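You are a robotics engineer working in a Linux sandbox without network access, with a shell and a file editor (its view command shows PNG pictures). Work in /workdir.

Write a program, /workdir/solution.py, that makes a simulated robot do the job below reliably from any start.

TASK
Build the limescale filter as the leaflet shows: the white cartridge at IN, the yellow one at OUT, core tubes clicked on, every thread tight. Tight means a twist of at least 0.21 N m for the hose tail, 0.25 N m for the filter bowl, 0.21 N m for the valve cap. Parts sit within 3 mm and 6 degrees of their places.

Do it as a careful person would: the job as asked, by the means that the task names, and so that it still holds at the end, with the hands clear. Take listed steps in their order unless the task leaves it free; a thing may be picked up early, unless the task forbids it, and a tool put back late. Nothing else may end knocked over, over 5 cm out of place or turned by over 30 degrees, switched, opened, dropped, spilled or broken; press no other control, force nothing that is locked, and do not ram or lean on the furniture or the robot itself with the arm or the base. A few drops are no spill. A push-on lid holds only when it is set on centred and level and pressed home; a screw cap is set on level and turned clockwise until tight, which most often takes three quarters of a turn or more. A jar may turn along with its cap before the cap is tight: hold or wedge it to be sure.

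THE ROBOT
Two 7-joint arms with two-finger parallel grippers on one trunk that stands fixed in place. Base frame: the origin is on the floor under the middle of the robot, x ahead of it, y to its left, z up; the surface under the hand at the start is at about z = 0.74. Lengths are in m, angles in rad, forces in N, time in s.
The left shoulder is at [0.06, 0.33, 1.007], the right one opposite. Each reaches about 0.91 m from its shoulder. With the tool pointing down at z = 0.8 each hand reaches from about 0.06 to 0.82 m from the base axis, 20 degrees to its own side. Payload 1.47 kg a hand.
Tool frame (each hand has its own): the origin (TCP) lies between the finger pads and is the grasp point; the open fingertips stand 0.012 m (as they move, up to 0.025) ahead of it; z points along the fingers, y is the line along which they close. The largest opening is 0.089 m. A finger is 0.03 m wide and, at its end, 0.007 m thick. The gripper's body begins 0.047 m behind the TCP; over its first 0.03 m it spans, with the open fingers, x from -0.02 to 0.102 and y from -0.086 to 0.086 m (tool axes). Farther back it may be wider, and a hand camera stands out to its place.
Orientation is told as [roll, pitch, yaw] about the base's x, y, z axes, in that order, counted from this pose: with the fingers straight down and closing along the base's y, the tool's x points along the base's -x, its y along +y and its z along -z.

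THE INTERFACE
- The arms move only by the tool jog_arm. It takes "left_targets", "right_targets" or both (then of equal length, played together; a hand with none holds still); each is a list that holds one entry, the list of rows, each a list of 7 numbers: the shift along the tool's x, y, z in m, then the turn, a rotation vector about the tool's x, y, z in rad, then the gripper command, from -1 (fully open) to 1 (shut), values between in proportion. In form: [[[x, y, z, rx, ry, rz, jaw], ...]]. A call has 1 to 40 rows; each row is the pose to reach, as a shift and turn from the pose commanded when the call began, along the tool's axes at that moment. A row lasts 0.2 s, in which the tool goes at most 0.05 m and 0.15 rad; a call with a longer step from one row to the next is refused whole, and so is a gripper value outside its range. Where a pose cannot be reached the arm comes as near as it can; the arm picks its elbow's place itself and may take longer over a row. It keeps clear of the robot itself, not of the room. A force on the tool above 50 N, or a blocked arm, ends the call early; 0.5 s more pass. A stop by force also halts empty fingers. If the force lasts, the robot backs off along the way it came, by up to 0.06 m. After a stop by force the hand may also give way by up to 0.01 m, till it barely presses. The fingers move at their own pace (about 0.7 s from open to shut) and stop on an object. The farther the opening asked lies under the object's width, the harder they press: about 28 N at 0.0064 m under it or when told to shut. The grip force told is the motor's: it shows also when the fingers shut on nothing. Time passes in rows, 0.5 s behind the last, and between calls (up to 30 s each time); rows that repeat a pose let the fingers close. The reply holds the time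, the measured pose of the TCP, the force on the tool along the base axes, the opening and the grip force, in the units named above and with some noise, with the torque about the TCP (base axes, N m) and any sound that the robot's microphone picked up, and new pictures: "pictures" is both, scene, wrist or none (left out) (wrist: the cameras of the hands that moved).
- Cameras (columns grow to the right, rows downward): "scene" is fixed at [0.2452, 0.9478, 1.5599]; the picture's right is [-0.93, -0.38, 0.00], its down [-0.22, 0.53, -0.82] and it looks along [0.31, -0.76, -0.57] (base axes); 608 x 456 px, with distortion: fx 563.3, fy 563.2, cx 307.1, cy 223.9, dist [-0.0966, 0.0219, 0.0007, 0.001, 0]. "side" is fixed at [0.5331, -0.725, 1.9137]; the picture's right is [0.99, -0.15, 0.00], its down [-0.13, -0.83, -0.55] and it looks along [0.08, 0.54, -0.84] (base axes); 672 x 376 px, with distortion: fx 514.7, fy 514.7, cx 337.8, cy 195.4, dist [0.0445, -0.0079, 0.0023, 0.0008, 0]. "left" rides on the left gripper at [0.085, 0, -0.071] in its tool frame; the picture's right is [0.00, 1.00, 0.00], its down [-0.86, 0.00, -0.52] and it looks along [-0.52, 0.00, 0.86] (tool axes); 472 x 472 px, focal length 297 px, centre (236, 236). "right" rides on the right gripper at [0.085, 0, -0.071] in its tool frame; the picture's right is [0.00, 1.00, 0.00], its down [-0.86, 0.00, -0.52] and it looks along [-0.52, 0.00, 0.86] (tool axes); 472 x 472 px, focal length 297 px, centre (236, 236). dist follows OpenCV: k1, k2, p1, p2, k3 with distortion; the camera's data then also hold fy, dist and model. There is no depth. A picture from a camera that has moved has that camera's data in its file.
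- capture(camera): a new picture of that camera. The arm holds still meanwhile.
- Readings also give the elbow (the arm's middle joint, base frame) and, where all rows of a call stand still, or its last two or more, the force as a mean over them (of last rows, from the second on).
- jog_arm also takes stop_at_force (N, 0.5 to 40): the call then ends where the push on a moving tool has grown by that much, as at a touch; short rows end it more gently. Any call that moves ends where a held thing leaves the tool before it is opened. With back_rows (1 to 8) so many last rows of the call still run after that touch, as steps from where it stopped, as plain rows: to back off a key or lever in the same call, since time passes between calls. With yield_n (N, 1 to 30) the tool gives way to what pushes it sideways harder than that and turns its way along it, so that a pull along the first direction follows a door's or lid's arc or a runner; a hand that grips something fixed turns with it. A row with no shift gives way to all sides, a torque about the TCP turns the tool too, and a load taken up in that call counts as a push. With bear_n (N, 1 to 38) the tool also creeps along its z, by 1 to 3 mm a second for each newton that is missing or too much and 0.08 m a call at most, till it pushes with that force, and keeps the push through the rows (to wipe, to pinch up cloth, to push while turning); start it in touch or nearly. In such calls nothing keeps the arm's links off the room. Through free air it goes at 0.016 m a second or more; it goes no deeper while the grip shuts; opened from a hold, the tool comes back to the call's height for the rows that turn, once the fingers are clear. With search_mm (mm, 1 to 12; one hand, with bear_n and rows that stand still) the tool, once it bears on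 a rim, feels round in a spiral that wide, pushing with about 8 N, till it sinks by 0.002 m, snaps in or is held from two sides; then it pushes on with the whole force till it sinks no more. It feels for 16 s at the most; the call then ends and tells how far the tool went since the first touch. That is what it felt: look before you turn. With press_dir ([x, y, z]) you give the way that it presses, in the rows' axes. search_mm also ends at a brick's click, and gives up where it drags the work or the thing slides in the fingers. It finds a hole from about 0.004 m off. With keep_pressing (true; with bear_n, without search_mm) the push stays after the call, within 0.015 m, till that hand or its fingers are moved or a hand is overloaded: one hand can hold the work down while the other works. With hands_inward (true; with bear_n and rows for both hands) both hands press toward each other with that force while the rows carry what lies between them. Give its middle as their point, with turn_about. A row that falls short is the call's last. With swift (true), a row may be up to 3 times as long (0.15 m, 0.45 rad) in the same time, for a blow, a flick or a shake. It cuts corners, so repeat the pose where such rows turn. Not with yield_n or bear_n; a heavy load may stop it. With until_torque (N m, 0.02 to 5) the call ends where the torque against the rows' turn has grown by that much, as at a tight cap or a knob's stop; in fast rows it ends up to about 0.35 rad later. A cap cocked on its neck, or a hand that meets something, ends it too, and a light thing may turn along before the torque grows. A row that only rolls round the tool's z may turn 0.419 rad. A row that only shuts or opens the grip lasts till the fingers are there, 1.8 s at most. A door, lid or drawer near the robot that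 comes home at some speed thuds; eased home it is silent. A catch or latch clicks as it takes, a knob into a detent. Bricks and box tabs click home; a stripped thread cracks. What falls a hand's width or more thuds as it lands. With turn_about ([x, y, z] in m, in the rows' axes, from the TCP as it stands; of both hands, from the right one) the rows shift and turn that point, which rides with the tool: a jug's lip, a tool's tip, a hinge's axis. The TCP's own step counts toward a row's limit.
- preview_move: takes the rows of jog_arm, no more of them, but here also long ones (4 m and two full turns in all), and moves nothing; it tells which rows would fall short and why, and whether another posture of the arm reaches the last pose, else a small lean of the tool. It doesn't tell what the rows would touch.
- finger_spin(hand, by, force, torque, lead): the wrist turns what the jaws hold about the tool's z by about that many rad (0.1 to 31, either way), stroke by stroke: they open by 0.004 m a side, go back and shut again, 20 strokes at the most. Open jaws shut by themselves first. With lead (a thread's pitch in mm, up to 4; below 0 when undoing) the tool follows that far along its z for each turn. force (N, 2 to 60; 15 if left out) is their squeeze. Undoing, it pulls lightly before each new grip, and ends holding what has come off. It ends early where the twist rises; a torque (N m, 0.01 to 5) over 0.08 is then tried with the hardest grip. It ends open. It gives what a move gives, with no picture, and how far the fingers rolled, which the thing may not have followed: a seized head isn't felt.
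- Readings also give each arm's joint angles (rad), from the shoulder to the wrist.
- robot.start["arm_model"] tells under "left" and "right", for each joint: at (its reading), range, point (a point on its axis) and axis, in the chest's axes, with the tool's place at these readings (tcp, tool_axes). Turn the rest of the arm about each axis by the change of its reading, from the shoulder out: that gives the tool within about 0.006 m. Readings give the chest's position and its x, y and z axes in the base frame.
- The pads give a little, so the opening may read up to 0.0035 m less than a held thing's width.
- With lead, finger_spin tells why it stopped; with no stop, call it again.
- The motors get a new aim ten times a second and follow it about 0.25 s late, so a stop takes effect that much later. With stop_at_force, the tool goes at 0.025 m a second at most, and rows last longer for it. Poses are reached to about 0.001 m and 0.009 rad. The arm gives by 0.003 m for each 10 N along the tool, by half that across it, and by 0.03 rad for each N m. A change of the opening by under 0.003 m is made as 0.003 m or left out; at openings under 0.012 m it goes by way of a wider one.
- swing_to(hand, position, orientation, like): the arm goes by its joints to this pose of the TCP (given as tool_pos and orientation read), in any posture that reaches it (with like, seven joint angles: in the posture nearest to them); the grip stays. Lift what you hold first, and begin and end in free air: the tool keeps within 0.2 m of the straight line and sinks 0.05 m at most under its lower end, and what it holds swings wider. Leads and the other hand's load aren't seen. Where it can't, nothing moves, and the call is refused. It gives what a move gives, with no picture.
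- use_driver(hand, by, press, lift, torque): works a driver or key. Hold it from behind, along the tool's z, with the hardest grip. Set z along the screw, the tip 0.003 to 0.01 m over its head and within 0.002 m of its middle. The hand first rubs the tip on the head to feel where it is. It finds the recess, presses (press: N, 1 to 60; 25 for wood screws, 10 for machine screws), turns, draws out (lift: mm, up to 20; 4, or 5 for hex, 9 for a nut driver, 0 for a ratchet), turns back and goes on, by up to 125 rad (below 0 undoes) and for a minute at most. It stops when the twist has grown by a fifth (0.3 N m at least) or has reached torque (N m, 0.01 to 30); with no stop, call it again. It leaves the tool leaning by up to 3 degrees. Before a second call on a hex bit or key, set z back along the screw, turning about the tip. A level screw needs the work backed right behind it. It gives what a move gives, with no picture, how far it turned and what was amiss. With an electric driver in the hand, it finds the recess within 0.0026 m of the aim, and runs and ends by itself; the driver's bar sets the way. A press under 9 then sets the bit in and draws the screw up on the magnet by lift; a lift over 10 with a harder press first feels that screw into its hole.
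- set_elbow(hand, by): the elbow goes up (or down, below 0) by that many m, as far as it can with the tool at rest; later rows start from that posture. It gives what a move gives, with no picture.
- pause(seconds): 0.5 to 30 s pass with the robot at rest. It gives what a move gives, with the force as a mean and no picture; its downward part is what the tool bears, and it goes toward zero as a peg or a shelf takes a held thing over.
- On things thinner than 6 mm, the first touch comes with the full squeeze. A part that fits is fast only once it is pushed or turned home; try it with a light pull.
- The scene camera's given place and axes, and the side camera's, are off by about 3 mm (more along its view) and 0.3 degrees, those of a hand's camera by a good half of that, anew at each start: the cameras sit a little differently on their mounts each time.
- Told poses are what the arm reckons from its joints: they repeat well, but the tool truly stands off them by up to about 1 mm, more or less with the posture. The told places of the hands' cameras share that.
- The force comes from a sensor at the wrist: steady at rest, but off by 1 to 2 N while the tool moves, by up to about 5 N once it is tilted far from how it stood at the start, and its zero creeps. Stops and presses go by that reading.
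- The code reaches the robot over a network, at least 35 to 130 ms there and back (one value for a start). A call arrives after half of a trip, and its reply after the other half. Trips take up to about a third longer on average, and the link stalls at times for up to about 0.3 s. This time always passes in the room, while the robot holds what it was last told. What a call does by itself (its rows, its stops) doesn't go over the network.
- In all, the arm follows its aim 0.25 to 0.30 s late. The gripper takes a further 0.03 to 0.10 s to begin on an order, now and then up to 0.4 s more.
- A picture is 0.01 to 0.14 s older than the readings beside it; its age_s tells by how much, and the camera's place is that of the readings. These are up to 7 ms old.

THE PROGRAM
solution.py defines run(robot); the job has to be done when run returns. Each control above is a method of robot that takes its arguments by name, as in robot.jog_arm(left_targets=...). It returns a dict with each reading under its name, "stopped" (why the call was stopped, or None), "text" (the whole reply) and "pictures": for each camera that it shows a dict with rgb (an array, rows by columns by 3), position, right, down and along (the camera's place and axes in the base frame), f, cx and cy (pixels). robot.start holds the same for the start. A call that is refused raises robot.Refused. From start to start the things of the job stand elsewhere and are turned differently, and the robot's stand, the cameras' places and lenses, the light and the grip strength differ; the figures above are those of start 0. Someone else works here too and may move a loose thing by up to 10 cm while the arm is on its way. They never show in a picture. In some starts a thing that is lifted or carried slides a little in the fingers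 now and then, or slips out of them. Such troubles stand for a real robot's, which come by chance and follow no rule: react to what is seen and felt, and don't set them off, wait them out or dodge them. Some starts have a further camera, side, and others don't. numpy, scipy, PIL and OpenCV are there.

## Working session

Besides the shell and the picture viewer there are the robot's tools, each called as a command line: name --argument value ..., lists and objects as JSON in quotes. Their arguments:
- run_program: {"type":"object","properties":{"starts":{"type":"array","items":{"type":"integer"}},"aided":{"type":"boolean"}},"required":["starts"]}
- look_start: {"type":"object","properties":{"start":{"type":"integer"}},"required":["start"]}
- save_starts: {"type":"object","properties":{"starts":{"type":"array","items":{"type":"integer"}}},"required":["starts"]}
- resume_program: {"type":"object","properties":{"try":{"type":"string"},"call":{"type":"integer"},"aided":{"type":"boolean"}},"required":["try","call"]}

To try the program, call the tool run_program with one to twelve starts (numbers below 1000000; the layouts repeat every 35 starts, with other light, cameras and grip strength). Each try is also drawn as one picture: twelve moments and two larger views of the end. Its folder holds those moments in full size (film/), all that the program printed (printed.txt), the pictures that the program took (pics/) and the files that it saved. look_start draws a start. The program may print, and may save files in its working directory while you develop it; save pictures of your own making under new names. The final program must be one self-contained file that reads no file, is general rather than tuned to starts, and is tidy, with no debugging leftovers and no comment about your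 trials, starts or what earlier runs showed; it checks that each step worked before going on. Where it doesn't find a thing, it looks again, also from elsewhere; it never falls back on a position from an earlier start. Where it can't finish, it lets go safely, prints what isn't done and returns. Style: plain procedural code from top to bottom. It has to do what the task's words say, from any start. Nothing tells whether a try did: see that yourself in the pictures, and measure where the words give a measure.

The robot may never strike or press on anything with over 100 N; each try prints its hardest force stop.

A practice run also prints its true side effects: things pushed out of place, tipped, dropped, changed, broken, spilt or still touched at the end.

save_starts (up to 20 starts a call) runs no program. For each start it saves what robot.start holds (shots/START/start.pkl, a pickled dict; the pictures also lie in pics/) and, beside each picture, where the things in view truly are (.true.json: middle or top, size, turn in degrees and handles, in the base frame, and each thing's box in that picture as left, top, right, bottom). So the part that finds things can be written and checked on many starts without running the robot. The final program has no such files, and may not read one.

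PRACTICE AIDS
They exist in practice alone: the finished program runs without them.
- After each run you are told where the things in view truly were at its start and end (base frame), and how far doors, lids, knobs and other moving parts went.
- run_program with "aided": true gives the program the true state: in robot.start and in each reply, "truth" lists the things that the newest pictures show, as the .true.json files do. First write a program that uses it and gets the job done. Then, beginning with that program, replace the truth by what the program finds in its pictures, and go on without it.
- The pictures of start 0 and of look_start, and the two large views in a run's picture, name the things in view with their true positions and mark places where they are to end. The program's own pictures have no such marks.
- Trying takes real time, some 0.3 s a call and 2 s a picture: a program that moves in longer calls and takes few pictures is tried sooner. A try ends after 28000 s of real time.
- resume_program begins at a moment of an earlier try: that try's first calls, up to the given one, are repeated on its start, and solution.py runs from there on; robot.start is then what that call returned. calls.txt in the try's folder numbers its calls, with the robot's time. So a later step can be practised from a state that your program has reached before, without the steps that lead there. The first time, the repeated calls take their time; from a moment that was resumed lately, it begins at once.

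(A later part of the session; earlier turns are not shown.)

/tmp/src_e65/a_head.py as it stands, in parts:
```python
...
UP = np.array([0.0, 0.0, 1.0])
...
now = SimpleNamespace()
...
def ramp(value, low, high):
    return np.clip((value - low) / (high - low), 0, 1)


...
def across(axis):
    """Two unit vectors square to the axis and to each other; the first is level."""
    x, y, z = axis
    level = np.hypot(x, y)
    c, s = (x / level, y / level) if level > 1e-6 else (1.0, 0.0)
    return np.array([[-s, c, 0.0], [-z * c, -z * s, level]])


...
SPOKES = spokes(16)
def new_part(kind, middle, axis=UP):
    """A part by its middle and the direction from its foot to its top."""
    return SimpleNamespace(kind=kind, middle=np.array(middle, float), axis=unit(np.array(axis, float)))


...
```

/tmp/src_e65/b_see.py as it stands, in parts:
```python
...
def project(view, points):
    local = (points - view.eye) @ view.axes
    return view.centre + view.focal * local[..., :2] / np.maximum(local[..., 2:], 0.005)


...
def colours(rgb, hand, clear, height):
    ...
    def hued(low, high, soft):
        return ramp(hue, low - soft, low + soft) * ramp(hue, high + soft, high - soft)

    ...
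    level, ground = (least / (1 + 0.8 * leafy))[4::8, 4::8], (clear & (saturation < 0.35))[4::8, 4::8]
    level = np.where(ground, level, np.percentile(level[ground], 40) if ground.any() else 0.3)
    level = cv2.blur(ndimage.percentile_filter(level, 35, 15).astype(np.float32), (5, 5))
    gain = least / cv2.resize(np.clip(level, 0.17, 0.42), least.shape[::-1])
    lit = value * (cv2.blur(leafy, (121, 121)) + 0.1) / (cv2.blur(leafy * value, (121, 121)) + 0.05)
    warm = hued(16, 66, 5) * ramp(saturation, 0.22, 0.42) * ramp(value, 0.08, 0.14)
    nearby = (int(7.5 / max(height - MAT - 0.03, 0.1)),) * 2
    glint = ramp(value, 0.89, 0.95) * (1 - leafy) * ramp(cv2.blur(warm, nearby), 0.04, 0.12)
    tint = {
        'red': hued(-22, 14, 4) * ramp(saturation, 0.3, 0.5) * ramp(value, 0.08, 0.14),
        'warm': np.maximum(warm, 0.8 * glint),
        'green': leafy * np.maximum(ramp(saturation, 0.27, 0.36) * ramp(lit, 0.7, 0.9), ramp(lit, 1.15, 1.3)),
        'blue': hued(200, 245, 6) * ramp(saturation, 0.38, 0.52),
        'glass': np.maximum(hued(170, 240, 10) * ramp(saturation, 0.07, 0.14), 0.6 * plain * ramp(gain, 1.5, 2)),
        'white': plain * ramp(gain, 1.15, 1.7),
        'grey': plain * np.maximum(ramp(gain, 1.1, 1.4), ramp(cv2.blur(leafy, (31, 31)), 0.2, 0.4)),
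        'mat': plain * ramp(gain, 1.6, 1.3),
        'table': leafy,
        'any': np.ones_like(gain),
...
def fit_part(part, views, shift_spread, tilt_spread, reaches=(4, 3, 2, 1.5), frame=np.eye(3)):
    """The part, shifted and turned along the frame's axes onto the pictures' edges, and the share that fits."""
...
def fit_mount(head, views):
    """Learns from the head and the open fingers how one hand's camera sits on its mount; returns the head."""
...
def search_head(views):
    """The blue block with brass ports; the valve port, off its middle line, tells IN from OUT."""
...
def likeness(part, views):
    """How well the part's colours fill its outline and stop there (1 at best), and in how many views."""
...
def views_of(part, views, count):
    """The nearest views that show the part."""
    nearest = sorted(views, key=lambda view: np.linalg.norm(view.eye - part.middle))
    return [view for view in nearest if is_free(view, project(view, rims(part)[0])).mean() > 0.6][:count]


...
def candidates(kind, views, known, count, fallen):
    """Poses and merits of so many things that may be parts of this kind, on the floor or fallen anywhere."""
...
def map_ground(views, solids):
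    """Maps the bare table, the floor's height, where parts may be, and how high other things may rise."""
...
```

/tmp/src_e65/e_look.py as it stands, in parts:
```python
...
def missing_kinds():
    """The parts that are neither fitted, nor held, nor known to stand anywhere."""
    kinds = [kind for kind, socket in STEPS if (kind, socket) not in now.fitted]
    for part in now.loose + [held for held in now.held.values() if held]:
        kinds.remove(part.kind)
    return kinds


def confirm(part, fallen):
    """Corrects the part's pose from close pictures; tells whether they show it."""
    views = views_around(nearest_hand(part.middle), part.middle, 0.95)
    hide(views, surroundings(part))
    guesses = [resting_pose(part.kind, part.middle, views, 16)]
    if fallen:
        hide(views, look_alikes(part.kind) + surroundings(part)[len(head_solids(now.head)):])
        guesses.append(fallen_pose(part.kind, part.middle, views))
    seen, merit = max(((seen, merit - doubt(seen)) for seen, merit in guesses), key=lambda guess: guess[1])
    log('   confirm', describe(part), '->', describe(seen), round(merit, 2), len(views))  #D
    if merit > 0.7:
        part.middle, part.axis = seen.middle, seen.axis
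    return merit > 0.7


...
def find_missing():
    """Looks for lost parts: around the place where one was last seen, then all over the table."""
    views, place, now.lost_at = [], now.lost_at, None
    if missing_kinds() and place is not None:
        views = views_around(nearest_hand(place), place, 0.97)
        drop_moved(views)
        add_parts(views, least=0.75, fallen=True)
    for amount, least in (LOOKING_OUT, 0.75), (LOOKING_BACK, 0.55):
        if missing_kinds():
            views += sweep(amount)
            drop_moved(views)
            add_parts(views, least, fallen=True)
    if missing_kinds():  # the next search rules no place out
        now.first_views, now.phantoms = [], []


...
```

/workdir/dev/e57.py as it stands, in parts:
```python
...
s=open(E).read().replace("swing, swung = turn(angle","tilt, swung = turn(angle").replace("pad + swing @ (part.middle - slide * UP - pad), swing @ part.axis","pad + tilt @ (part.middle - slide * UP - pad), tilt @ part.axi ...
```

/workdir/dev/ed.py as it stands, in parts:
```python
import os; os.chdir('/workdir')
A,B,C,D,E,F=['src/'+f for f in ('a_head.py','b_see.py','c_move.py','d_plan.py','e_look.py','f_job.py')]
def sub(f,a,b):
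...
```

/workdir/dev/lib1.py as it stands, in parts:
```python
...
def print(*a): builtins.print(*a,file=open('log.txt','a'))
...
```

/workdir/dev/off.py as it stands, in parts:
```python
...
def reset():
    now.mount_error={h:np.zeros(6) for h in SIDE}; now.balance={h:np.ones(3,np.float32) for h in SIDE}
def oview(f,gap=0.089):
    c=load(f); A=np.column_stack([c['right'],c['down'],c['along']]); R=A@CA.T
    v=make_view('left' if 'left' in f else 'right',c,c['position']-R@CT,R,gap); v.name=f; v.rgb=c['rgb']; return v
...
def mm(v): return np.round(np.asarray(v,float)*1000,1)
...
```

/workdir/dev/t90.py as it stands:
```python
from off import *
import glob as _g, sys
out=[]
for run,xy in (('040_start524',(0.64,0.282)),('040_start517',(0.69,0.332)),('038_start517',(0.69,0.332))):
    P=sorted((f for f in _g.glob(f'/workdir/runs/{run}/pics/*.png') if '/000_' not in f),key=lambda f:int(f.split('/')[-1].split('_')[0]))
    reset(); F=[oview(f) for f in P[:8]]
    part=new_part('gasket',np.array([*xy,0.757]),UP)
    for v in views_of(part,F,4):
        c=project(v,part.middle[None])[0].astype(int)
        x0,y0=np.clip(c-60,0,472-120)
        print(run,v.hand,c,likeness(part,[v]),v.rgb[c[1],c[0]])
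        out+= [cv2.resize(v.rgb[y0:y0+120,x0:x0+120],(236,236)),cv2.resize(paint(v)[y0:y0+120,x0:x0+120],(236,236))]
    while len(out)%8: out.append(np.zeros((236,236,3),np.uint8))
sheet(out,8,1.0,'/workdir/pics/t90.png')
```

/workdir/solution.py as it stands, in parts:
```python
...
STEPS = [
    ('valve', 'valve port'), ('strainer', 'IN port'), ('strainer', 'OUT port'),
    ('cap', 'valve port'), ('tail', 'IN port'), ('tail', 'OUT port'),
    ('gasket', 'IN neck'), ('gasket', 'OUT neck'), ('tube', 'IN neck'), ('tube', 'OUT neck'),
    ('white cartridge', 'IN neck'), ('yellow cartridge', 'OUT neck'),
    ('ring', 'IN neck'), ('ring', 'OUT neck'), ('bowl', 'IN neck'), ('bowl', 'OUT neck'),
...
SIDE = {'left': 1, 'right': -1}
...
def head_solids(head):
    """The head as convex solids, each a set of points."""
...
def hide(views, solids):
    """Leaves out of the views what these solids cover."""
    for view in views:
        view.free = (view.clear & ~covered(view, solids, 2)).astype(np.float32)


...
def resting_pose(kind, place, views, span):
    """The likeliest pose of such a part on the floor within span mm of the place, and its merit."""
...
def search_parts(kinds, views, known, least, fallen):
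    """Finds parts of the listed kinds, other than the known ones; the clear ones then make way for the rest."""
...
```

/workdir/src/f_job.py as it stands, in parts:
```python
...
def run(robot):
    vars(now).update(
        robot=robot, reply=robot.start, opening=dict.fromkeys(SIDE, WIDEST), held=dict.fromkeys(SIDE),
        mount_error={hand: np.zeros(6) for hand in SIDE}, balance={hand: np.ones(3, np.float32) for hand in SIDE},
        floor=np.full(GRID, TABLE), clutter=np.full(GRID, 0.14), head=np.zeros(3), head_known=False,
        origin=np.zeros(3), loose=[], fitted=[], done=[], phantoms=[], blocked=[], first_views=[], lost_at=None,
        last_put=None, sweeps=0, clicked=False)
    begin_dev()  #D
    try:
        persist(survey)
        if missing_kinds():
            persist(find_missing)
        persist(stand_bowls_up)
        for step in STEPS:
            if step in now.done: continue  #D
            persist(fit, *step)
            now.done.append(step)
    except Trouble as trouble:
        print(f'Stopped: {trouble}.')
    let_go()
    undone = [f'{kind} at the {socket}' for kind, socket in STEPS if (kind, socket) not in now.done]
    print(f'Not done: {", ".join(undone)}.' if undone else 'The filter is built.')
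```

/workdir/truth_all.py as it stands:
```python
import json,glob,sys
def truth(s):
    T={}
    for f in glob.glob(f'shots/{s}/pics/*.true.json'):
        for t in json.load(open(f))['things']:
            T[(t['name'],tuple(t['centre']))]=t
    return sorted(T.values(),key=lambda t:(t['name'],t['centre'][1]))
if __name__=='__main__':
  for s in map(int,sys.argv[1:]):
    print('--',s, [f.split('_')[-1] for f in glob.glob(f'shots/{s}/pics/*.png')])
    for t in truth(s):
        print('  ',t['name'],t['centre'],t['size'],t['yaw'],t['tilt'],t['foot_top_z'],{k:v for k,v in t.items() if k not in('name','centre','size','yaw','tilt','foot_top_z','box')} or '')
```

```bash
cd /workdir; cat > dev/t91.py <<'E'
from off import *
import glob as _g, sys
def hsv(v):
    image=cv2.GaussianBlur(v.rgb.astype(np.float32)/255,(0,0),0.8); green=image[...,1]
    im=image*(1+(v.bal-1)*ramp(green,1.0,0.6)[...,None])+0.02
    h=cv2.cvtColor(im,cv2.COLOR_RGB2HSV); h[...,0]=(h[...,0]+40)%360-40
    return image,h
for run,xy in (('040_start524',(0.64,0.282)),('040_start524',(0.64,-0.318)),('040_start517',(0.69,0.332)),('040_start517',(0.69,-0.268)),('040_start527',(0.64,0.282)),('040_start528',(0.64,0.282)),('040_start532',(0.64,0.332))):
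    P=sorted((f for f in _g.glob(f'/workdir/runs/{run}/pics/*.png') if '/000_' not in f),key=lambda f:int(f.split('/')[-1].split('_')[0]))
    reset(); F=[]
    for f in P[:8]:
        v=oview(f); v.bal=now.balance[v.hand].copy(); F.append(v)
    part=new_part('gasket',np.array([*xy,0.757]),UP)
    for v in views_of(part,F,3):
        p,share=fit_part(part,[v],[0.002,0.002,0.0005],[0.002]*3)
        px=project(v,p.middle+0.0252*SPOKES@across(UP)).astype(np.float32)
        im,h=hsv(v)
        a=cv2.remap(h,px[None],None,cv2.INTER_LINEAR)[0]; r=cv2.remap(im,px[None],None,cv2.INTER_LINEAR)[0]
        print(run[-3:],v.hand,'bal',v.bal.round(2),'rgb',np.median(r,0).round(2),'hue',np.percentile(a[:,0],[10,50,90]).round(0),'sat',np.median(a[:,1]).round(2),'val',np.median(a[:,2]).round(2),'like',np.round(likeness(p,[v])[0],2),round(share,2))
E
cd dev; timeout 100 python3 t91.py; sed -n 1,40p data.py; ls /workdir/runs | cut -d_ -f1 | uniq -c | tail -12 | tr '\n' ' '
```

```text
524 left bal [0.87 1.   1.06] rgb [1.   0.48 0.33] hue [14. 16. 16.] sat 0.58 val 0.89 like 0.16 0.89
524 left bal [0.87 1.   1.06] rgb [0.99 0.42 0.28] hue [12. 13. 14.] sat 0.64 val 0.88 like 0.33 0.8
524 left bal [0.89 1.   1.11] rgb [0.98 0.56 0.38] hue [16. 18. 23.] sat 0.5 val 0.9 like 0.05 0.7
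524 right bal [0.9  1.   1.03] rgb [0.87 0.3  0.23] hue [7. 8. 9.] sat 0.69 val 0.8 like 0.64 0.98
524 right bal [0.92 1.   1.05] rgb [0.9  0.33 0.24] hue [7. 8. 9.] sat 0.67 val 0.85 like 0.56 0.89
517 left bal [0.84 1.   1.09] rgb [0.99 0.39 0.27] hue [11. 12. 14.] sat 0.64 val 0.86 like 0.4 0.66
517 left bal [0.84 1.   1.09] rgb [0.98 0.3  0.19] hue [ 8.  9. 12.] sat 0.73 val 0.84 like 0.44 0.61
517 left bal [0.82 1.   1.04] rgb [0.97 0.43 0.29] hue [14. 18. 31.] sat 0.58 val 0.82 like 0.11 0.59
517 right bal [0.87 1.   0.98] rgb [0.61 0.12 0.07] hue [6. 6. 7.] sat 0.84 val 0.55 like 0.6 0.92
517 right bal [0.87 1.   0.98] rgb [0.87 0.34 0.25] hue [10. 10. 11.] sat 0.65 val 0.78 like 0.59 0.87
517 right bal [0.88 1.   0.99] rgb [0.91 0.38 0.28] hue [10. 12. 12.] sat 0.64 val 0.82 like 0.48 0.84
527 left bal [0.91 1.   1.07] rgb [0.99 0.4  0.28] hue [ 8.  9. 10.] sat 0.65 val 0.92 like 0.64 0.92
527 left bal [0.91 1.   1.07] rgb [0.88 0.34 0.24] hue [ 8.  9. 10.] sat 0.67 val 0.82 like 0.61 0.87
527 left bal [0.91 1.   1.05] rgb [0.91 0.33 0.23] hue [ 8.  9. 11.] sat 0.68 val 0.85 like 0.55 0.82
528 left bal [0.91 1.   1.06] rgb [0.95 0.36 0.26] hue [8. 8. 9.] sat 0.66 val 0.88 like 0.69 0.95
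528 left bal [0.91 1.   1.06] rgb [0.98 0.36 0.26] hue [8. 8. 9.] sat 0.68 val 0.91 like 0.66 0.94
528 left bal [0.91 1.   1.05] rgb [0.9  0.32 0.23] hue [7. 8. 9.] sat 0.68 val 0.84 like 0.62 0.92
532 left bal [0.96 1.   0.99] rgb [0.96 0.35 0.28] hue [7. 7. 8.] sat 0.68 val 0.94 like 0.65 0.93
532 left bal [0.96 1.   0.99] rgb [0.96 0.36 0.28] hue [7. 7. 9.] sat 0.69 val 0.95 like 0.62 0.86
532 left bal [0.94 1.   0.96] rgb [0.91 0.36 0.28] hue [ 8. 10. 11.] sat 0.67 val 0.87 like 0.52 0.83
import sys,glob,os; sys.path.insert(0,'/workdir'); 
import numpy as np, json
os.chdir('/workdir')
from truth_all import truth
KIND={'mesh strainer':'strainer','bowl gasket':'gasket','string cartridge':'white','crystal cartridge':'yellow','centring ring':'ring','bypass valve':'valve','hose tail':'tail','core tube':'tube','filter bowl':'bowl','filter head':'head'}
def parts(start):
    out=[]
    for t in truth(start%35):
        k=KIND[t['name']]; y=np.radians(t['yaw']); ti=np.radians(t['tilt'] if k!='ring' else 0)
        u=np.array([np.cos(y)*np.sin(ti),np.sin(y)*np.sin(ti),np.cos(ti)])
        out.append(dict(kind=k,mid=np.array(t['centre']),axis=u,base=np.array(t['centre'])-u*t['size'][2]/2,yaw=y,tilt=t['tilt']))
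    return out
RUNS=sorted(glob.glob('/workdir/runs/00[56]_start*'))
def startof(d): return int(d.split('start')[-1])
def wristpics(d): return sorted(f for f in glob.glob(d+'/pics/*.png') if f.endswith(('left.png','right.png')))
      4 029       4 030       8 031      12 032      12 033      12 034      12 035      12 036      12 037      12 038       5 039      12 040 
```

```bash
cd /workdir; cp -r src /tmp/src_e66; python3 - <<'E'
p='/workdir/src/b_see.py'; s=open(p).read()
a="""        'red': hued(-22, 14, 4) * ramp(saturation, 0.3, 0.5) * ramp(value, 0.08, 0.14),
"""
b="""        'red': hued(-22, 14 + 10 * dazzled, 4) * ramp(saturation + 0.05 * dazzled, 0.3, 0.5) * ramp(value, 0.08, 0.14),
"""
assert a in s; s=s.replace(a,b)
a="""    tint = {
        'red'"""
b="""    dazzled = ramp(red, 0.88, 0.96)  # where the red channel is full, red pales towards orange
    tint = {
        'red'"""
assert a in s; s=s.replace(a,b); open(p,'w').write(s)
E
sed -n 122,125p solution.py; awk 'length>120 && !/#D$/' src/*.py
cat > dev/t92.py <<'E'
from off import *
import glob as _g, sys
runs=['040_start524','040_start517']+[d.split('/')[-1] for d in sorted(_g.glob('/workdir/runs/040_start5*')+_g.glob('/workdir/runs/038_start5*')) if d[-3:] not in('524','517')]
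t0=time.time()
for run in runs[int(sys.argv[1])::2]:
    if time.time()-t0>75: break
    P=sorted((f for f in _g.glob(f'/workdir/runs/{run}/pics/*.png') if '/000_' not in f),key=lambda f:int(f.split('/')[-1].split('_')[0]))
    reset(); F=[oview(f) for f in P[:14]]; head=search_head(F[:8]); now.fitted=[]; now.loose=[]; now.first_views=[]
    for h in SIDE: head,_=fit_mount(head,[v for v in F if v.hand==h])
    now.head=head; map_ground(F[:8],[]); now.candidates=[]
    C=candidates('gasket',F,[],8,False)
    print(run,[(mm(p.middle).round().tolist(),round(float(m),2)) for p,m in sorted(C,key=lambda c:-c[1])[:4]],flush=True)
E
cd dev; (OMP_NUM_THREADS=1 timeout 100 python3 t92.py 0 > /tmp/a0.txt 2>&1 &); OMP_NUM_THREADS=1 timeout 100 python3 t92.py 1 > /tmp/a1.txt 2>&1; sleep 2; cat /tmp/a0.txt /tmp/a1.txt; timeout 30 python3 t91.py | cut -c1-10,85-
```

```text
def ramp(value, low, high):
    return np.clip((value - low) / (high - low), 0, 1)


040_start524 [([640.0, -316.0, 757.0], 0.95), ([639.0, 280.0, 756.0], 0.87)]
038_start512 [([690.0, -168.0, 756.0], 0.87), ([690.0, 433.0, 757.0], 0.77)]
038_start514 [([689.0, 381.0, 757.0], 0.99), ([690.0, -217.0, 757.0], 0.96)]
038_start516 [([641.0, -217.0, 757.0], 0.99), ([640.0, 382.0, 757.0], 0.94)]
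038_start519 [([641.0, -219.0, 757.0], 0.98), ([640.0, 382.0, 757.0], 0.97)]
038_start521 [([690.0, -267.0, 757.0], 1.08), ([689.0, 332.0, 757.0], 0.94)]
038_start523 [([641.0, 432.0, 757.0], 1.06), ([640.0, -167.0, 757.0], 0.99)]
040_start526 [([641.0, -219.0, 757.0], 1.11), ([640.0, 382.0, 757.0], 0.8)]
040_start528 [([639.0, 281.0, 756.0], 1.05), ([640.0, -317.0, 757.0], 0.94)]
040_start530 [([641.0, -218.0, 757.0], 0.9), ([640.0, 382.0, 757.0], 0.89)]
040_start532 [([640.0, -266.0, 757.0], 1.03), ([639.0, 331.0, 757.0], 0.91)]
040_start534 [([640.0, -267.0, 757.0], 1.01), ([641.0, 332.0, 756.0], 0.9)]
040_start517 [([689.0, -269.0, 757.0], 0.98), ([691.0, 332.0, 757.0], 0.77)]
038_start513 [([689.0, -168.0, 757.0], 0.9), ([688.0, 431.0, 757.0], 0.61)]
038_start515 [([692.0, -118.0, 757.0], 1.08), ([689.0, 482.0, 757.0], 0.88)]
038_start518 [([639.0, -218.0, 757.0], 1.03), ([640.0, 379.0, 757.0], 0.8)]
038_start520 [([641.0, -219.0, 757.0], 0.97), ([640.0, 383.0, 757.0], 0.84)]
038_start522 [([641.0, -317.0, 757.0], 1.04), ([639.0, 281.0, 756.0], 1.02)]
040_start525 [([688.0, -317.0, 757.0], 1.0), ([688.0, 280.0, 757.0], 0.75)]
040_start527 [([639.0, -317.0, 757.0], 0.9), ([640.0, 281.0, 756.0], 0.87)]
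040_start529 [([690.0, -267.0, 757.0], 1.03), ([689.0, 332.0, 757.0], 0.88)]
040_start531 [([639.0, -171.0, 757.0], 1.05), ([642.0, 431.0, 757.0], 0.93)]
040_start533 [([692.0, -219.0, 757.0], 1.03), ([691.0, 384.0, 757.0], 0.97)]
524 left b89 like 0.63 0.89
524 left b88 like 0.61 0.8
524 left b like 0.44 0.7
524 right like 0.64 0.98
524 right  like 0.61 0.89
517 left b86 like 0.61 0.66
517 left b84 like 0.52 0.61
517 left b82 like 0.46 0.59
517 right  like 0.6 0.92
517 right .78 like 0.59 0.87
517 right .82 like 0.58 0.84
527 left b92 like 0.68 0.92
527 left b82 like 0.61 0.87
527 left b85 like 0.62 0.82
528 left blike 0.69 0.95
528 left blike 0.68 0.94
528 left blike 0.63 0.92
532 left blike 0.67 0.93
532 left blike 0.65 0.86
532 left b87 like 0.59 0.83
```

```bash
cd /workdir/dev; sed -e "s/^for run,xy in .*/for run,xy in (('038_start513',(0.69,0.432)),('040_start525',(0.69,0.282)),('040_start517',(0.69,0.332)),('038_start512',(0.69,0.432))):/" t90.py > t93.py; timeout 60 python3 t93.py
```

```text
038_start513 left [246 166] (0.33578231930732727, 0.9978413581848145) [31 25 19]
038_start513 left [163 303] (0.1367979794740677, 0.9975383877754211) [52 42 33]
038_start513 left [428 304] (0.3342429995536804, 0.9793003797531128) [91 72 47]
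040_start525 left [106 101] (0.19303369522094727, 0.9980535507202148) [40 36 35]
040_start525 left [332 182] (0.34102189540863037, 0.997866690158844) [26 23 22]
040_start525 left [ 56 264] (0.23017290234565735, 0.9977363348007202) [50 38 24]
040_start525 left [322 310] (0.46299588680267334, 0.9975231885910034) [136 115  77]
040_start517 left [156 123] (0.5536566972732544, 0.9979434013366699) [55 41 38]
040_start517 left [375 183] (0.49230486154556274, 0.9979392290115356) [28 16 13]
040_start517 left [ 94 276] (0.3653073310852051, 0.559953510761261) [127 102  64]
038_start512 left [245 166] (0.6438159346580505, 0.9978413581848145) [67 57 50]
038_start512 left [161 302] (0.5607655644416809, 0.9975354671478271) [57 48 41]
038_start512 left [427 305] (0.40942567586898804, 0.918757975101471) [65 55 49]
```

View /workdir/pics/t90.png

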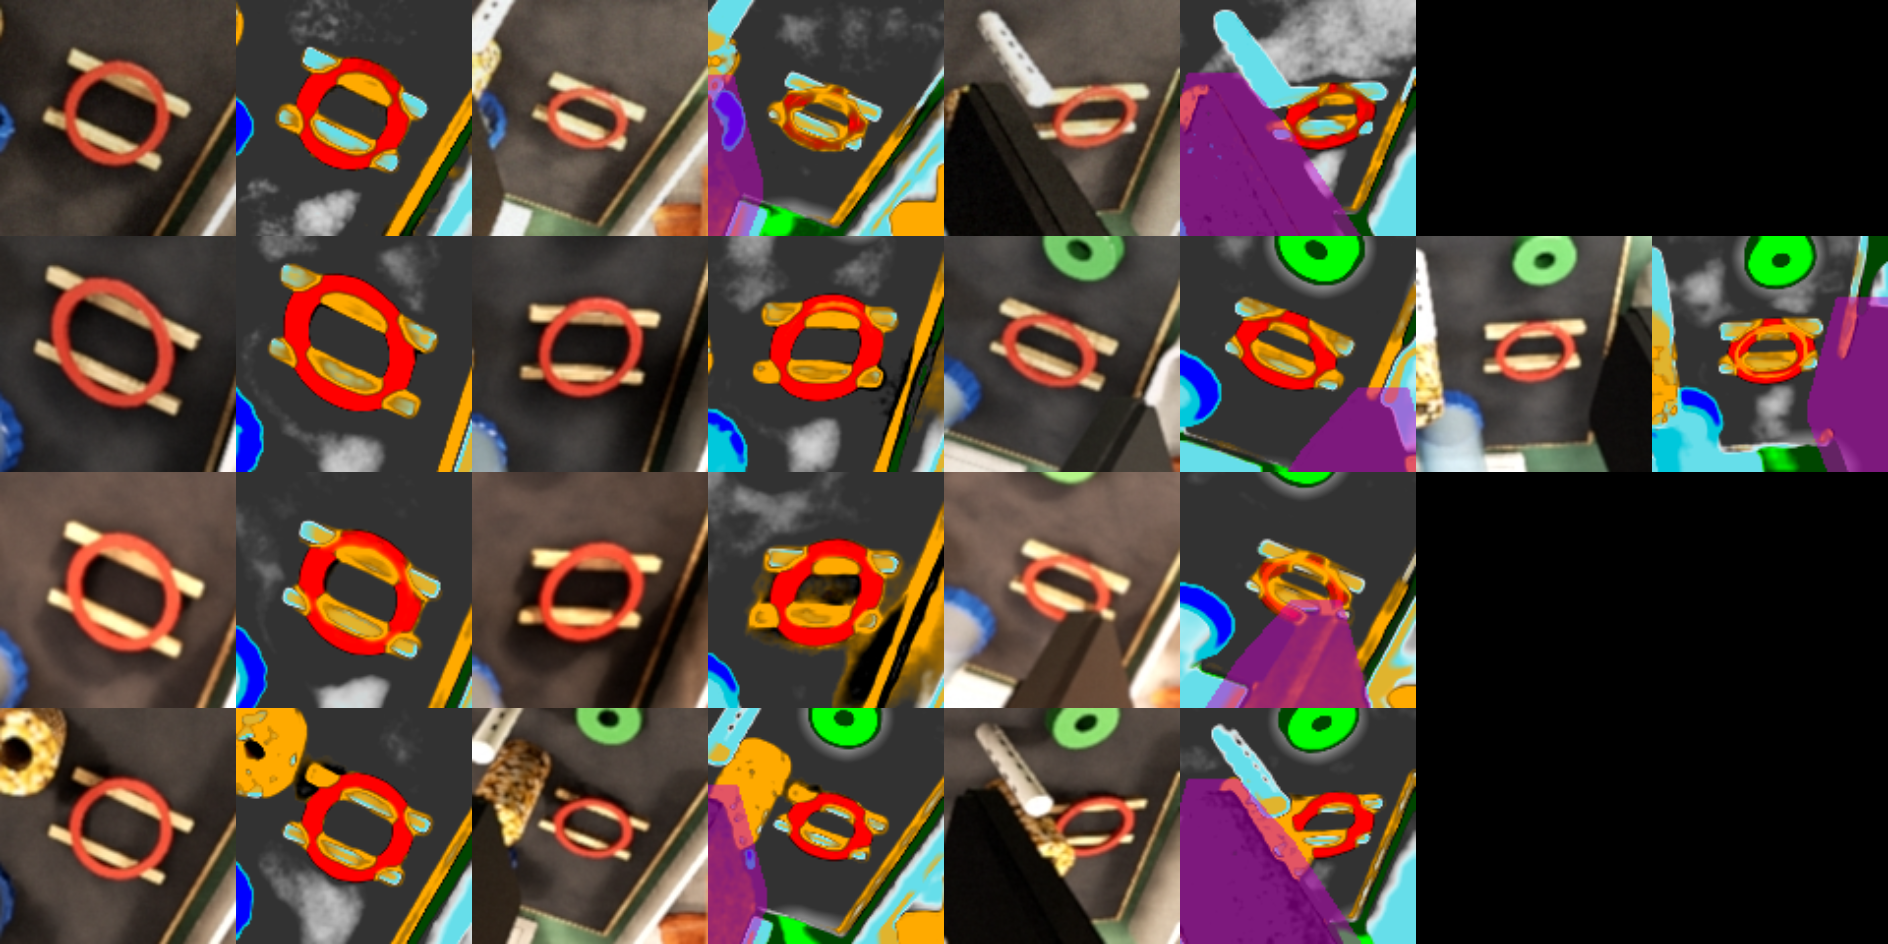

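```bash
cd /workdir; python3 - <<'E'
def rep(p,a,b):
    p='/workdir/src/'+p; s=open(p).read(); assert s.count(a)==1,(a,s.count(a)); open(p,'w').write(s.replace(a,b))
rep('e_look.py','''    """Corrects the part's pose from close pictures; tells whether they show it."""''','''    """Corrects the part's pose from close pictures; tells whether they show it, more leniently after vain searches."""''')
rep('e_look.py','''    if merit > 0.7:
        part.middle, part.axis = seen.middle, seen.axis
    return merit > 0.7
''','''    if merit <= max(0.7 - 0.05 * now.vain_searches, 0.55):
        return False
    part.middle, part.axis = seen.middle, seen.axis
    return True
''')
rep('e_look.py','''    if missing_kinds():  # the next search rules no place out
''','''    now.vain_searches = now.vain_searches + 1 if missing_kinds() else 0
    if missing_kinds():  # the next search rules no place out
''')
rep('f_job.py','last_put=None, sweeps=0, clicked=False','last_put=None, sweeps=0, vain_searches=0, clicked=False')
E
sh dev/build.sh final; diff /tmp/solution_040.py solution.py; awk 'length>120' solution.py | wc -l
cat > dev/t94.py <<'E'
from off import *
import glob as _g, sys
for run,xy in [(('040_start524',(0.64,0.282)),('038_start513',(0.69,0.432))),(('040_start517',(0.69,0.332)),)][int(sys.argv[1])]:
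    P=sorted((f for f in _g.glob(f'/workdir/runs/{run}/pics/*.png') if '/000_' not in f),key=lambda f:int(f.split('/')[-1].split('_')[0]))
    reset(); F=[oview(f) for f in P[:14]]; head=search_head(F[:8]); now.fitted=[]; now.loose=[]; now.first_views=[]; now.phantoms=[]; now.held=dict.fromkeys(SIDE)
    for h in SIDE: head,_=fit_mount(head,[v for v in F if v.hand==h])
    now.head=head; map_ground(F[:8],[]); now.candidates=[]
    R=search_parts([k for k,_ in STEPS],F,[],0.55,False)
    print(run,len(R),[(p.kind[:3],round(float(p.merit),2)) for p in R],flush=True)
    G=[]
    for f in P[14:40]:
        v=oview(f)
        if np.linalg.norm(v.tool[0][:2]-xy)<0.06 and v.tool[0][2]<0.96: G.append(v)
    for i in range(0,len(G)-2,3):
        hide(G[i:i+3],head_solids(now.head)); p,m=resting_pose('gasket',np.array([*xy,0.757]),G[i:i+3],16); print('  close',[v.name[-12:] for v in G[i:i+3]],mm(p.middle),round(m,2),flush=True)
E
cd dev; (OMP_NUM_THREADS=1 timeout 80 python3 t94.py 1 > /tmp/a0.txt 2>&1 &); OMP_NUM_THREADS=1 timeout 80 python3 t94.py 0; cat /tmp/a0.txt
```

```text
2146 solution.py
259a260
>     dazzled = ramp(red, 0.88, 0.96)  # where the red channel is full, red pales towards orange
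261c262
<         'red': hued(-22, 14, 4) * ramp(saturation, 0.3, 0.5) * ramp(value, 0.08, 0.14),
---
>         'red': hued(-22, 14 + 10 * dazzled, 4) * ramp(saturation + 0.05 * dazzled, 0.3, 0.5) * ramp(value, 0.08, 0.14),
1409c1410
<     """Corrects the part's pose from close pictures; tells whether they show it."""
---
>     """Corrects the part's pose from close pictures; tells whether they show it, more leniently after vain searches."""
1417,1419c1418,1421
<     if merit > 0.7:
<         part.middle, part.axis = seen.middle, seen.axis
<     return merit > 0.7
---
>     if merit <= max(0.7 - 0.05 * now.vain_searches, 0.55):
>         return False
>     part.middle, part.axis = seen.middle, seen.axis
>     return True
1468a1471
>     now.vain_searches = now.vain_searches + 1 if missing_kinds() else 0
2130c2133
<         last_put=None, sweeps=0, clicked=False)
---
>         last_put=None, sweeps=0, vain_searches=0, clicked=False)
0
040_start524 16 [('tub', 1.26), ('tai', 1.15), ('rin', 1.07), ('tub', 1.06), ('rin', 1.05), ('bow', 1.03), ('cap', 1.02), ('str', 0.96), ('gas', 0.95), ('whi', 1.3), ('yel', 1.04), ('val', 0.94), ('tai', 0.94), ('gas', 0.87), ('str', 0.87), ('bow', 0.78)]
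  close ['044_left.png', '048_left.png', '051_left.png'] [638.7 280.4 756.8] 0.96
038_start513 16 [('tub', 1.22), ('rin', 1.17), ('whi', 1.06), ('tub', 1.03), ('rin', 1.02), ('tai', 1.01), ('val', 0.99), ('gas', 0.94), ('str', 0.94), ('bow', 0.89), ('tai', 0.88), ('str', 0.84), ('cap', 0.83), ('bow', 0.82), ('yel', 0.84), ('gas', 0.64)]
  close ['059_left.png', '063_left.png', '066_left.png'] [689.2 431.2 756.8] 0.7
040_start517 16 [('rin', 1.07), ('tub', 1.06), ('tub', 1.02), ('gas', 0.98), ('tai', 0.96), ('tai', 0.96), ('rin', 1.07), ('whi', 1.03), ('cap', 0.93), ('str', 0.91), ('str', 0.9), ('bow', 0.88), ('val', 0.87), ('yel', 0.8), ('gas', 0.77), ('bow', 0.67)]
  close ['066_left.png', '070_left.png', '073_left.png'] [691.2 331.3 756.9] 0.97
```

```bash
cd /workdir; cp solution.py /tmp/solution_041.py; python3 -c "import ast;ast.parse(open('solution.py').read())"
```

```text
(no output)
```

run_program --starts '[524,517]'

```text
start 524: the program ran to its end; ended at 1282 s after 563 calls; force stops 0; side effects: none; picture: runs/041_start524/film.png
truly, at the start (base frame, m): filter head middle [0.651, -0.018, 0.772], turned -90.0 degrees; mesh strainer middle [0.55, 0.01, 0.758], turned -149.0 degrees; bowl gasket middle [0.64, 0.282, 0.757], turned -90.0 degrees; string cartridge middle [0.63, -0.228, 0.779], turned -90.0 degrees; centring ring middle [0.565, 0.268, 0.753], turned -6.0 degrees; mesh strainer middle [0.418, -0.056, 0.751], turned -61.0 degrees; bowl gasket middle [0.64, -0.318, 0.757], turned -90.0 degrees; crystal cartridge middle [0.607, 0.165, 0.779], turned -50.0 degrees; centring ring middle [0.512, -0.301, 0.753], turned -54.0 degrees; bypass valve middle [0.413, 0.05, 0.752], turned -28.0 degrees; hose tail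 middle [0.553, 0.122, 0.763], turned -67.0 degrees; core tube middle [0.555, 0.197, 0.784], turned -90.0 degrees; filter bowl middle [0.715, 0.217, 0.786], turned -90.0 degrees; hose tail middle [0.462, -0.207, 0.755], turned 152.0 degrees; core tube middle [0.555, -0.233, 0.784], turned -90.0 degrees; filter bowl middle [0.752, -0.285, 0.774], turned -54.0 degrees
truly, at the end (base frame, m): filter head middle [0.651, -0.018, 0.772], turned -90.0 degrees; mesh strainer middle [0.656, 0.099, 0.792], turned -149.0 degrees; bowl gasket middle [0.656, 0.034, 0.783], turned -56.0 degrees; string cartridge middle [0.656, 0.034, 0.813], turned 99.0 degrees; centring ring middle [0.655, 0.033, 0.851], turned -14.0 degrees; mesh strainer middle [0.654, -0.135, 0.792], turned -94.0 degrees; bowl gasket middle [0.655, -0.07, 0.783], turned -27.0 degrees; crystal cartridge middle [0.655, -0.07, 0.813], turned -88.0 degrees; centring ring middle [0.655, -0.069, 0.851], turned -34.0 degrees; bypass valve middle [0.625, -0.017, 0.793], turned -26.0 degrees; hose tail middle [0.656, 0.1, 0.806], turned -153.0 degrees; core tube middle [0.655, 0.034, 0.819], turned -103.0 degrees; filter bowl middle [0.655, 0.034, 0.824], turned -101.0 degrees; hose tail middle [0.654, -0.136, 0.806], turned 16.0 degrees; core tube middle [0.655, -0.07, 0.819], turned -74.0 degrees; filter bowl middle [0.655, -0.07, 0.824], turned 78.0 degrees
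The filter is built.

start 517: the program ran to its end; ended at 1287 s after 609 calls; force stops 0; side effects: none; picture: runs/041_start517/film.png
truly, at the start (base frame, m): filter head middle [0.701, 0.032, 0.772], turned -90.0 degrees; mesh strainer middle [0.52, 0.008, 0.751], turned -1.0 degrees; bowl gasket middle [0.69, 0.332, 0.757], turned -90.0 degrees; string cartridge middle [0.645, -0.198, 0.779], turned 85.0 degrees; centring ring middle [0.587, 0.301, 0.753], turned 41.0 degrees; mesh strainer middle [0.482, 0.004, 0.751], turned 157.0 degrees; bowl gasket middle [0.69, -0.268, 0.757], turned -90.0 degrees; crystal cartridge middle [0.699, 0.217, 0.779], turned -10.0 degrees; centring ring middle [0.563, -0.28, 0.753], turned 113.0 degrees; bypass valve middle [0.517, 0.079, 0.752], turned -82.0 degrees; hose tail middle [0.575, -0.004, 0.763], turned -80.0 degrees; core tube middle [0.605, 0.247, 0.784], turned -90.0 degrees; filter bowl middle [0.765, 0.267, 0.786], turned -90.0 degrees; hose tail middle [0.543, -0.113, 0.763], turned -158.0 degrees; core tube middle [0.605, -0.183, 0.784], turned -90.0 degrees; filter bowl middle [0.826, -0.243, 0.772], turned -4.0 degrees
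truly, at the end (base frame, m): filter head middle [0.674, 0.021, 0.772], turned -91.0 degrees; mesh strainer middle [0.679, 0.138, 0.792], turned 1.0 degrees; bowl gasket middle [0.678, 0.073, 0.783], turned -61.0 degrees; string cartridge middle [0.679, 0.072, 0.813], turned -7.0 degrees; centring ring middle [0.678, 0.072, 0.851], turned 31.0 degrees; mesh strainer middle [0.677, -0.098, 0.792], turned 142.0 degrees; bowl gasket middle [0.678, -0.032, 0.783], turned -28.0 degrees; crystal cartridge middle [0.677, -0.031, 0.813], turned -54.0 degrees; centring ring middle [0.677, -0.032, 0.851], turned 131.0 degrees; bypass valve middle [0.648, 0.021, 0.793], turned -100.0 degrees; hose tail middle [0.679, 0.139, 0.806], turned -131.0 degrees; core tube middle [0.679, 0.073, 0.819], turned -100.0 degrees; filter bowl middle [0.679, 0.073, 0.824], turned 175.0 degrees; hose tail middle [0.677, -0.097, 0.806], turned 5.0 degrees; core tube middle [0.677, -0.031, 0.819], turned -85.0 degrees; filter bowl middle [0.677, -0.031, 0.824], turned -56.0 degrees
The filter is built.
```

```bash
cd /workdir; ls -l --time-style=full-iso runs/041_start524 runs/041_start517 runs/040_start534 runs/040_start517 | grep -v "^total"; for r in 041_start524 041_start517 040_start534 040_start517; do ls -l --time-style=full-iso -tr runs/$r/pics | sed -n '2p;$p'; done; cmp solution.py /tmp/solution_041.py && echo same; uptime; ps aux --sort=-%cpu | head -5
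```

```text
runs/040_start517:
-rw-r--r-- 1 agent agent   13874 1970-01-01 00:00:00.000000000 +0000 calls.txt
drwxr-xr-x 2 agent agent    4096 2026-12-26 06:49:08.247832342 +0000 film
-rw-r--r-- 1 agent agent 1480300 1970-01-01 00:00:00.000000000 +0000 film.png
drwxr-xr-x 2 agent agent   20480 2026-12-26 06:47:38.510946324 +0000 pics
-rw-r--r-- 1 agent agent     674 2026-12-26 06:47:50.231835845 +0000 printed.txt
-rw-r--r-- 1 agent agent  101270 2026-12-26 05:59:18.389556412 +0000 solution.py

runs/040_start534:
-rw-r--r-- 1 agent agent   11649 1970-01-01 00:00:00.000000000 +0000 calls.txt
drwxr-xr-x 2 agent agent    4096 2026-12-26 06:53:00.743821900 +0000 film
-rw-r--r-- 1 agent agent 1695378 1970-01-01 00:00:00.000000000 +0000 film.png
drwxr-xr-x 2 agent agent    4096 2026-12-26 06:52:07.804097148 +0000 pics
-rw-r--r-- 1 agent agent      21 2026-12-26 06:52:11.063824131 +0000 printed.txt
-rw-r--r-- 1 agent agent  101270 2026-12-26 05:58:28.469542596 +0000 solution.py

runs/041_start517:
-rw-r--r-- 1 agent agent   12414 1970-01-01 00:00:00.000000000 +0000 calls.txt
drwxr-xr-x 2 agent agent    4096 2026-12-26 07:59:01.191644041 +0000 film
-rw-r--r-- 1 agent agent 1502643 1970-01-01 00:00:00.000000000 +0000 film.png
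drwxr-xr-x 2 agent agent   12288 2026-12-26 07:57:43.444935751 +0000 pics
-rw-r--r-- 1 agent agent      21 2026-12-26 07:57:53.299647090 +0000 printed.txt
-rw-r--r-- 1 agent agent  101571 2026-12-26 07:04:57.222266203 +0000 solution.py

runs/041_start524:
-rw-r--r-- 1 agent agent   11434 1970-01-01 00:00:00.000000000 +0000 calls.txt
drwxr-xr-x 2 agent agent    4096 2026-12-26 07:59:39.543642319 +0000 film
-rw-r--r-- 1 agent agent 1567389 1970-01-01 00:00:00.000000000 +0000 film.png
drwxr-xr-x 2 agent agent    4096 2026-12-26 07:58:34.617764377 +0000 pics
-rw-r--r-- 1 agent agent      21 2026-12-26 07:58:40.535644969 +0000 printed.txt
-rw-r--r-- 1 agent agent  101571 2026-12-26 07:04:57.086632578 +0000 solution.py
-rw-r--r-- 1 agent agent 330541 1970-01-01 00:00:00.000000000 +0000 610_right.png
-rw-r--r-- 1 agent agent    196 1970-01-01 00:00:00.000000000 +0000 000_left.json
-rw-r--r-- 1 agent agent 275830 1970-01-01 00:00:00.000000000 +0000 656_right.png
-rw-r--r-- 1 agent agent    196 1970-01-01 00:00:00.000000000 +0000 000_left.json
-rw-r--r-- 1 agent agent 323675 1970-01-01 00:00:00.000000000 +0000 620_left.png
-rw-r--r-- 1 agent agent    197 1970-01-01 00:00:00.000000000 +0000 000_left.json
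-rw-r--r-- 1 agent agent 317706 1970-01-01 00:00:00.000000000 +0000 730_left.png
-rw-r--r-- 1 agent agent    196 1970-01-01 00:00:00.000000000 +0000 000_left.json
same
 08:00:04 up 23:03,  0 users,  load average: 0.14, 0.06, 0.06
USER       PID %CPU %MEM    VSZ   RSS TTY      STAT START   TIME COMMAND
root     22282  1.2  0.0      0     0 ?        I    02:41   3:55 [kdamond.0]
root         1  0.8  0.3  67732 15552 ?        S<Ll Dec25  12:23 /process_api --firecracker-init --addr 0.0.0.0:2024 --max-ws-buffer-size 32768 --block-local-connections --log-vsock-port 5002 --control-vsock-port 5001 --listen-vsock-port 2024 --tcp-readiness-only --auth-required
root        52  0.1  0.0      0     0 ?        S    Dec25   2:22 [kswapd0]
```

```bash
cd /workdir; python3 - <<'E'
import glob
from PIL import Image, ImageDraw
D=sorted(glob.glob('runs/040_start*'))[2:]+sorted(glob.glob('runs/041_start*'))
M=Image.new('RGB',(472*4,472*3))
for i,d in enumerate(D):
    f=max(glob.glob(d+'/pics/*.png'),key=lambda f:int(f.split('/')[-1].split('_')[0]))
    im=Image.open(f).convert('RGB').rotate(180); ImageDraw.Draw(im).text((4,4),d[5:],fill=(255,255,0)); M.paste(im,(472*(i%4),472*(i//4)))
M.save('pics/end041.png')
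E
grep -c slipped runs/04[01]_*/printed.txt; grep -l "shows_seated\|1\.27" dev/t*.py; grep -n "shows_seated" src/*.py; sed -n '/^def settle_gasket/,/^def idle_twist/p' src/f_job.py; grep -n -i "seated" runs/036_*/log.txt | head -8
```

```text
runs/040_start517/printed.txt:1
runs/040_start524/printed.txt:0
runs/040_start525/printed.txt:2
runs/040_start526/printed.txt:1
runs/040_start527/printed.txt:1
runs/040_start528/printed.txt:1
runs/040_start529/printed.txt:0
runs/040_start530/printed.txt:1
runs/040_start531/printed.txt:1
runs/040_start532/printed.txt:0
runs/040_start533/printed.txt:0
runs/040_start534/printed.txt:0
runs/041_start517/printed.txt:0
runs/041_start524/printed.txt:0
src/e_look.py:247:def shows_seated(view, kind, socket):
src/f_job.py:372:        if low == 3 or shows_seated(view, 'gasket', socket):
src/f_job.py:481:    if kind in THREAD or shows_seated(view, kind, socket):
src/f_job.py:483:    if not any(shows_seated(view, kind, socket) for view in views_around(hand, spot_of(socket, now.head), 0.97)):
def settle_gasket(hand, socket):
    """Makes sure that the gasket lies flat round its neck.

    If it does not, it is pressed with a finger on either side, and rubbed about if it lies on the rim.
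    """
    opening = 2 * SOCKET[socket][2] + 0.0034
    tips, low = tip_length(opening), 0
    yaw, _ = yaw_and_lean(pose(hand)[1])
    for roll in np.array([0, 0, 1.4, 0.7]) * -SIDE[hand] * np.sign(reading(hand, 'joint angles')[6]):
        shift(hand, (0.822 + tips - pose(hand)[0][2]) * UP)
        now.opening[hand] = opening
        follow({hand: between(pose(hand), (spot_of(socket, now.head) + (0.818 + tips) * UP, tool_axes(yaw + roll)))})
        view = look(hand)
        see_head(view, socket)
        if low == 3 or shows_seated(view, 'gasket', socket):
            return
        nudge(hand, lambda: spot_of(socket, now.head) + (0.818 + tips) * UP - pose(hand)[0], 0.0006)
        feel(hand, -0.037 * UP, 4)
        log('   gasket tips', mm(pose(hand)[0][2] - tips), reading(hand, 'finger_gap'), now.reply['stopped'] is not None)  #D
        height = pose(hand)[0][2] - tips - BLOCK
        if height < LENGTH['gasket'] / 3:
            now.fitted.remove(('gasket', socket))
            forget(seated('gasket', socket), f'is not at the {socket}')
        low += height < LENGTH['gasket'] + 0.0012
        if height > 0.012:
            stay(hand, 2, bear_n=4, search_mm=3)
            log('   rubbed', mm(pose(hand)[0] - tips * UP - spot_of(socket, now.head)), reading(hand, 'contact_force'), extra(now.reply))  #D
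    raise Trouble(f'the gasket does not go down the {socket}')


def idle_twist(hand):
```

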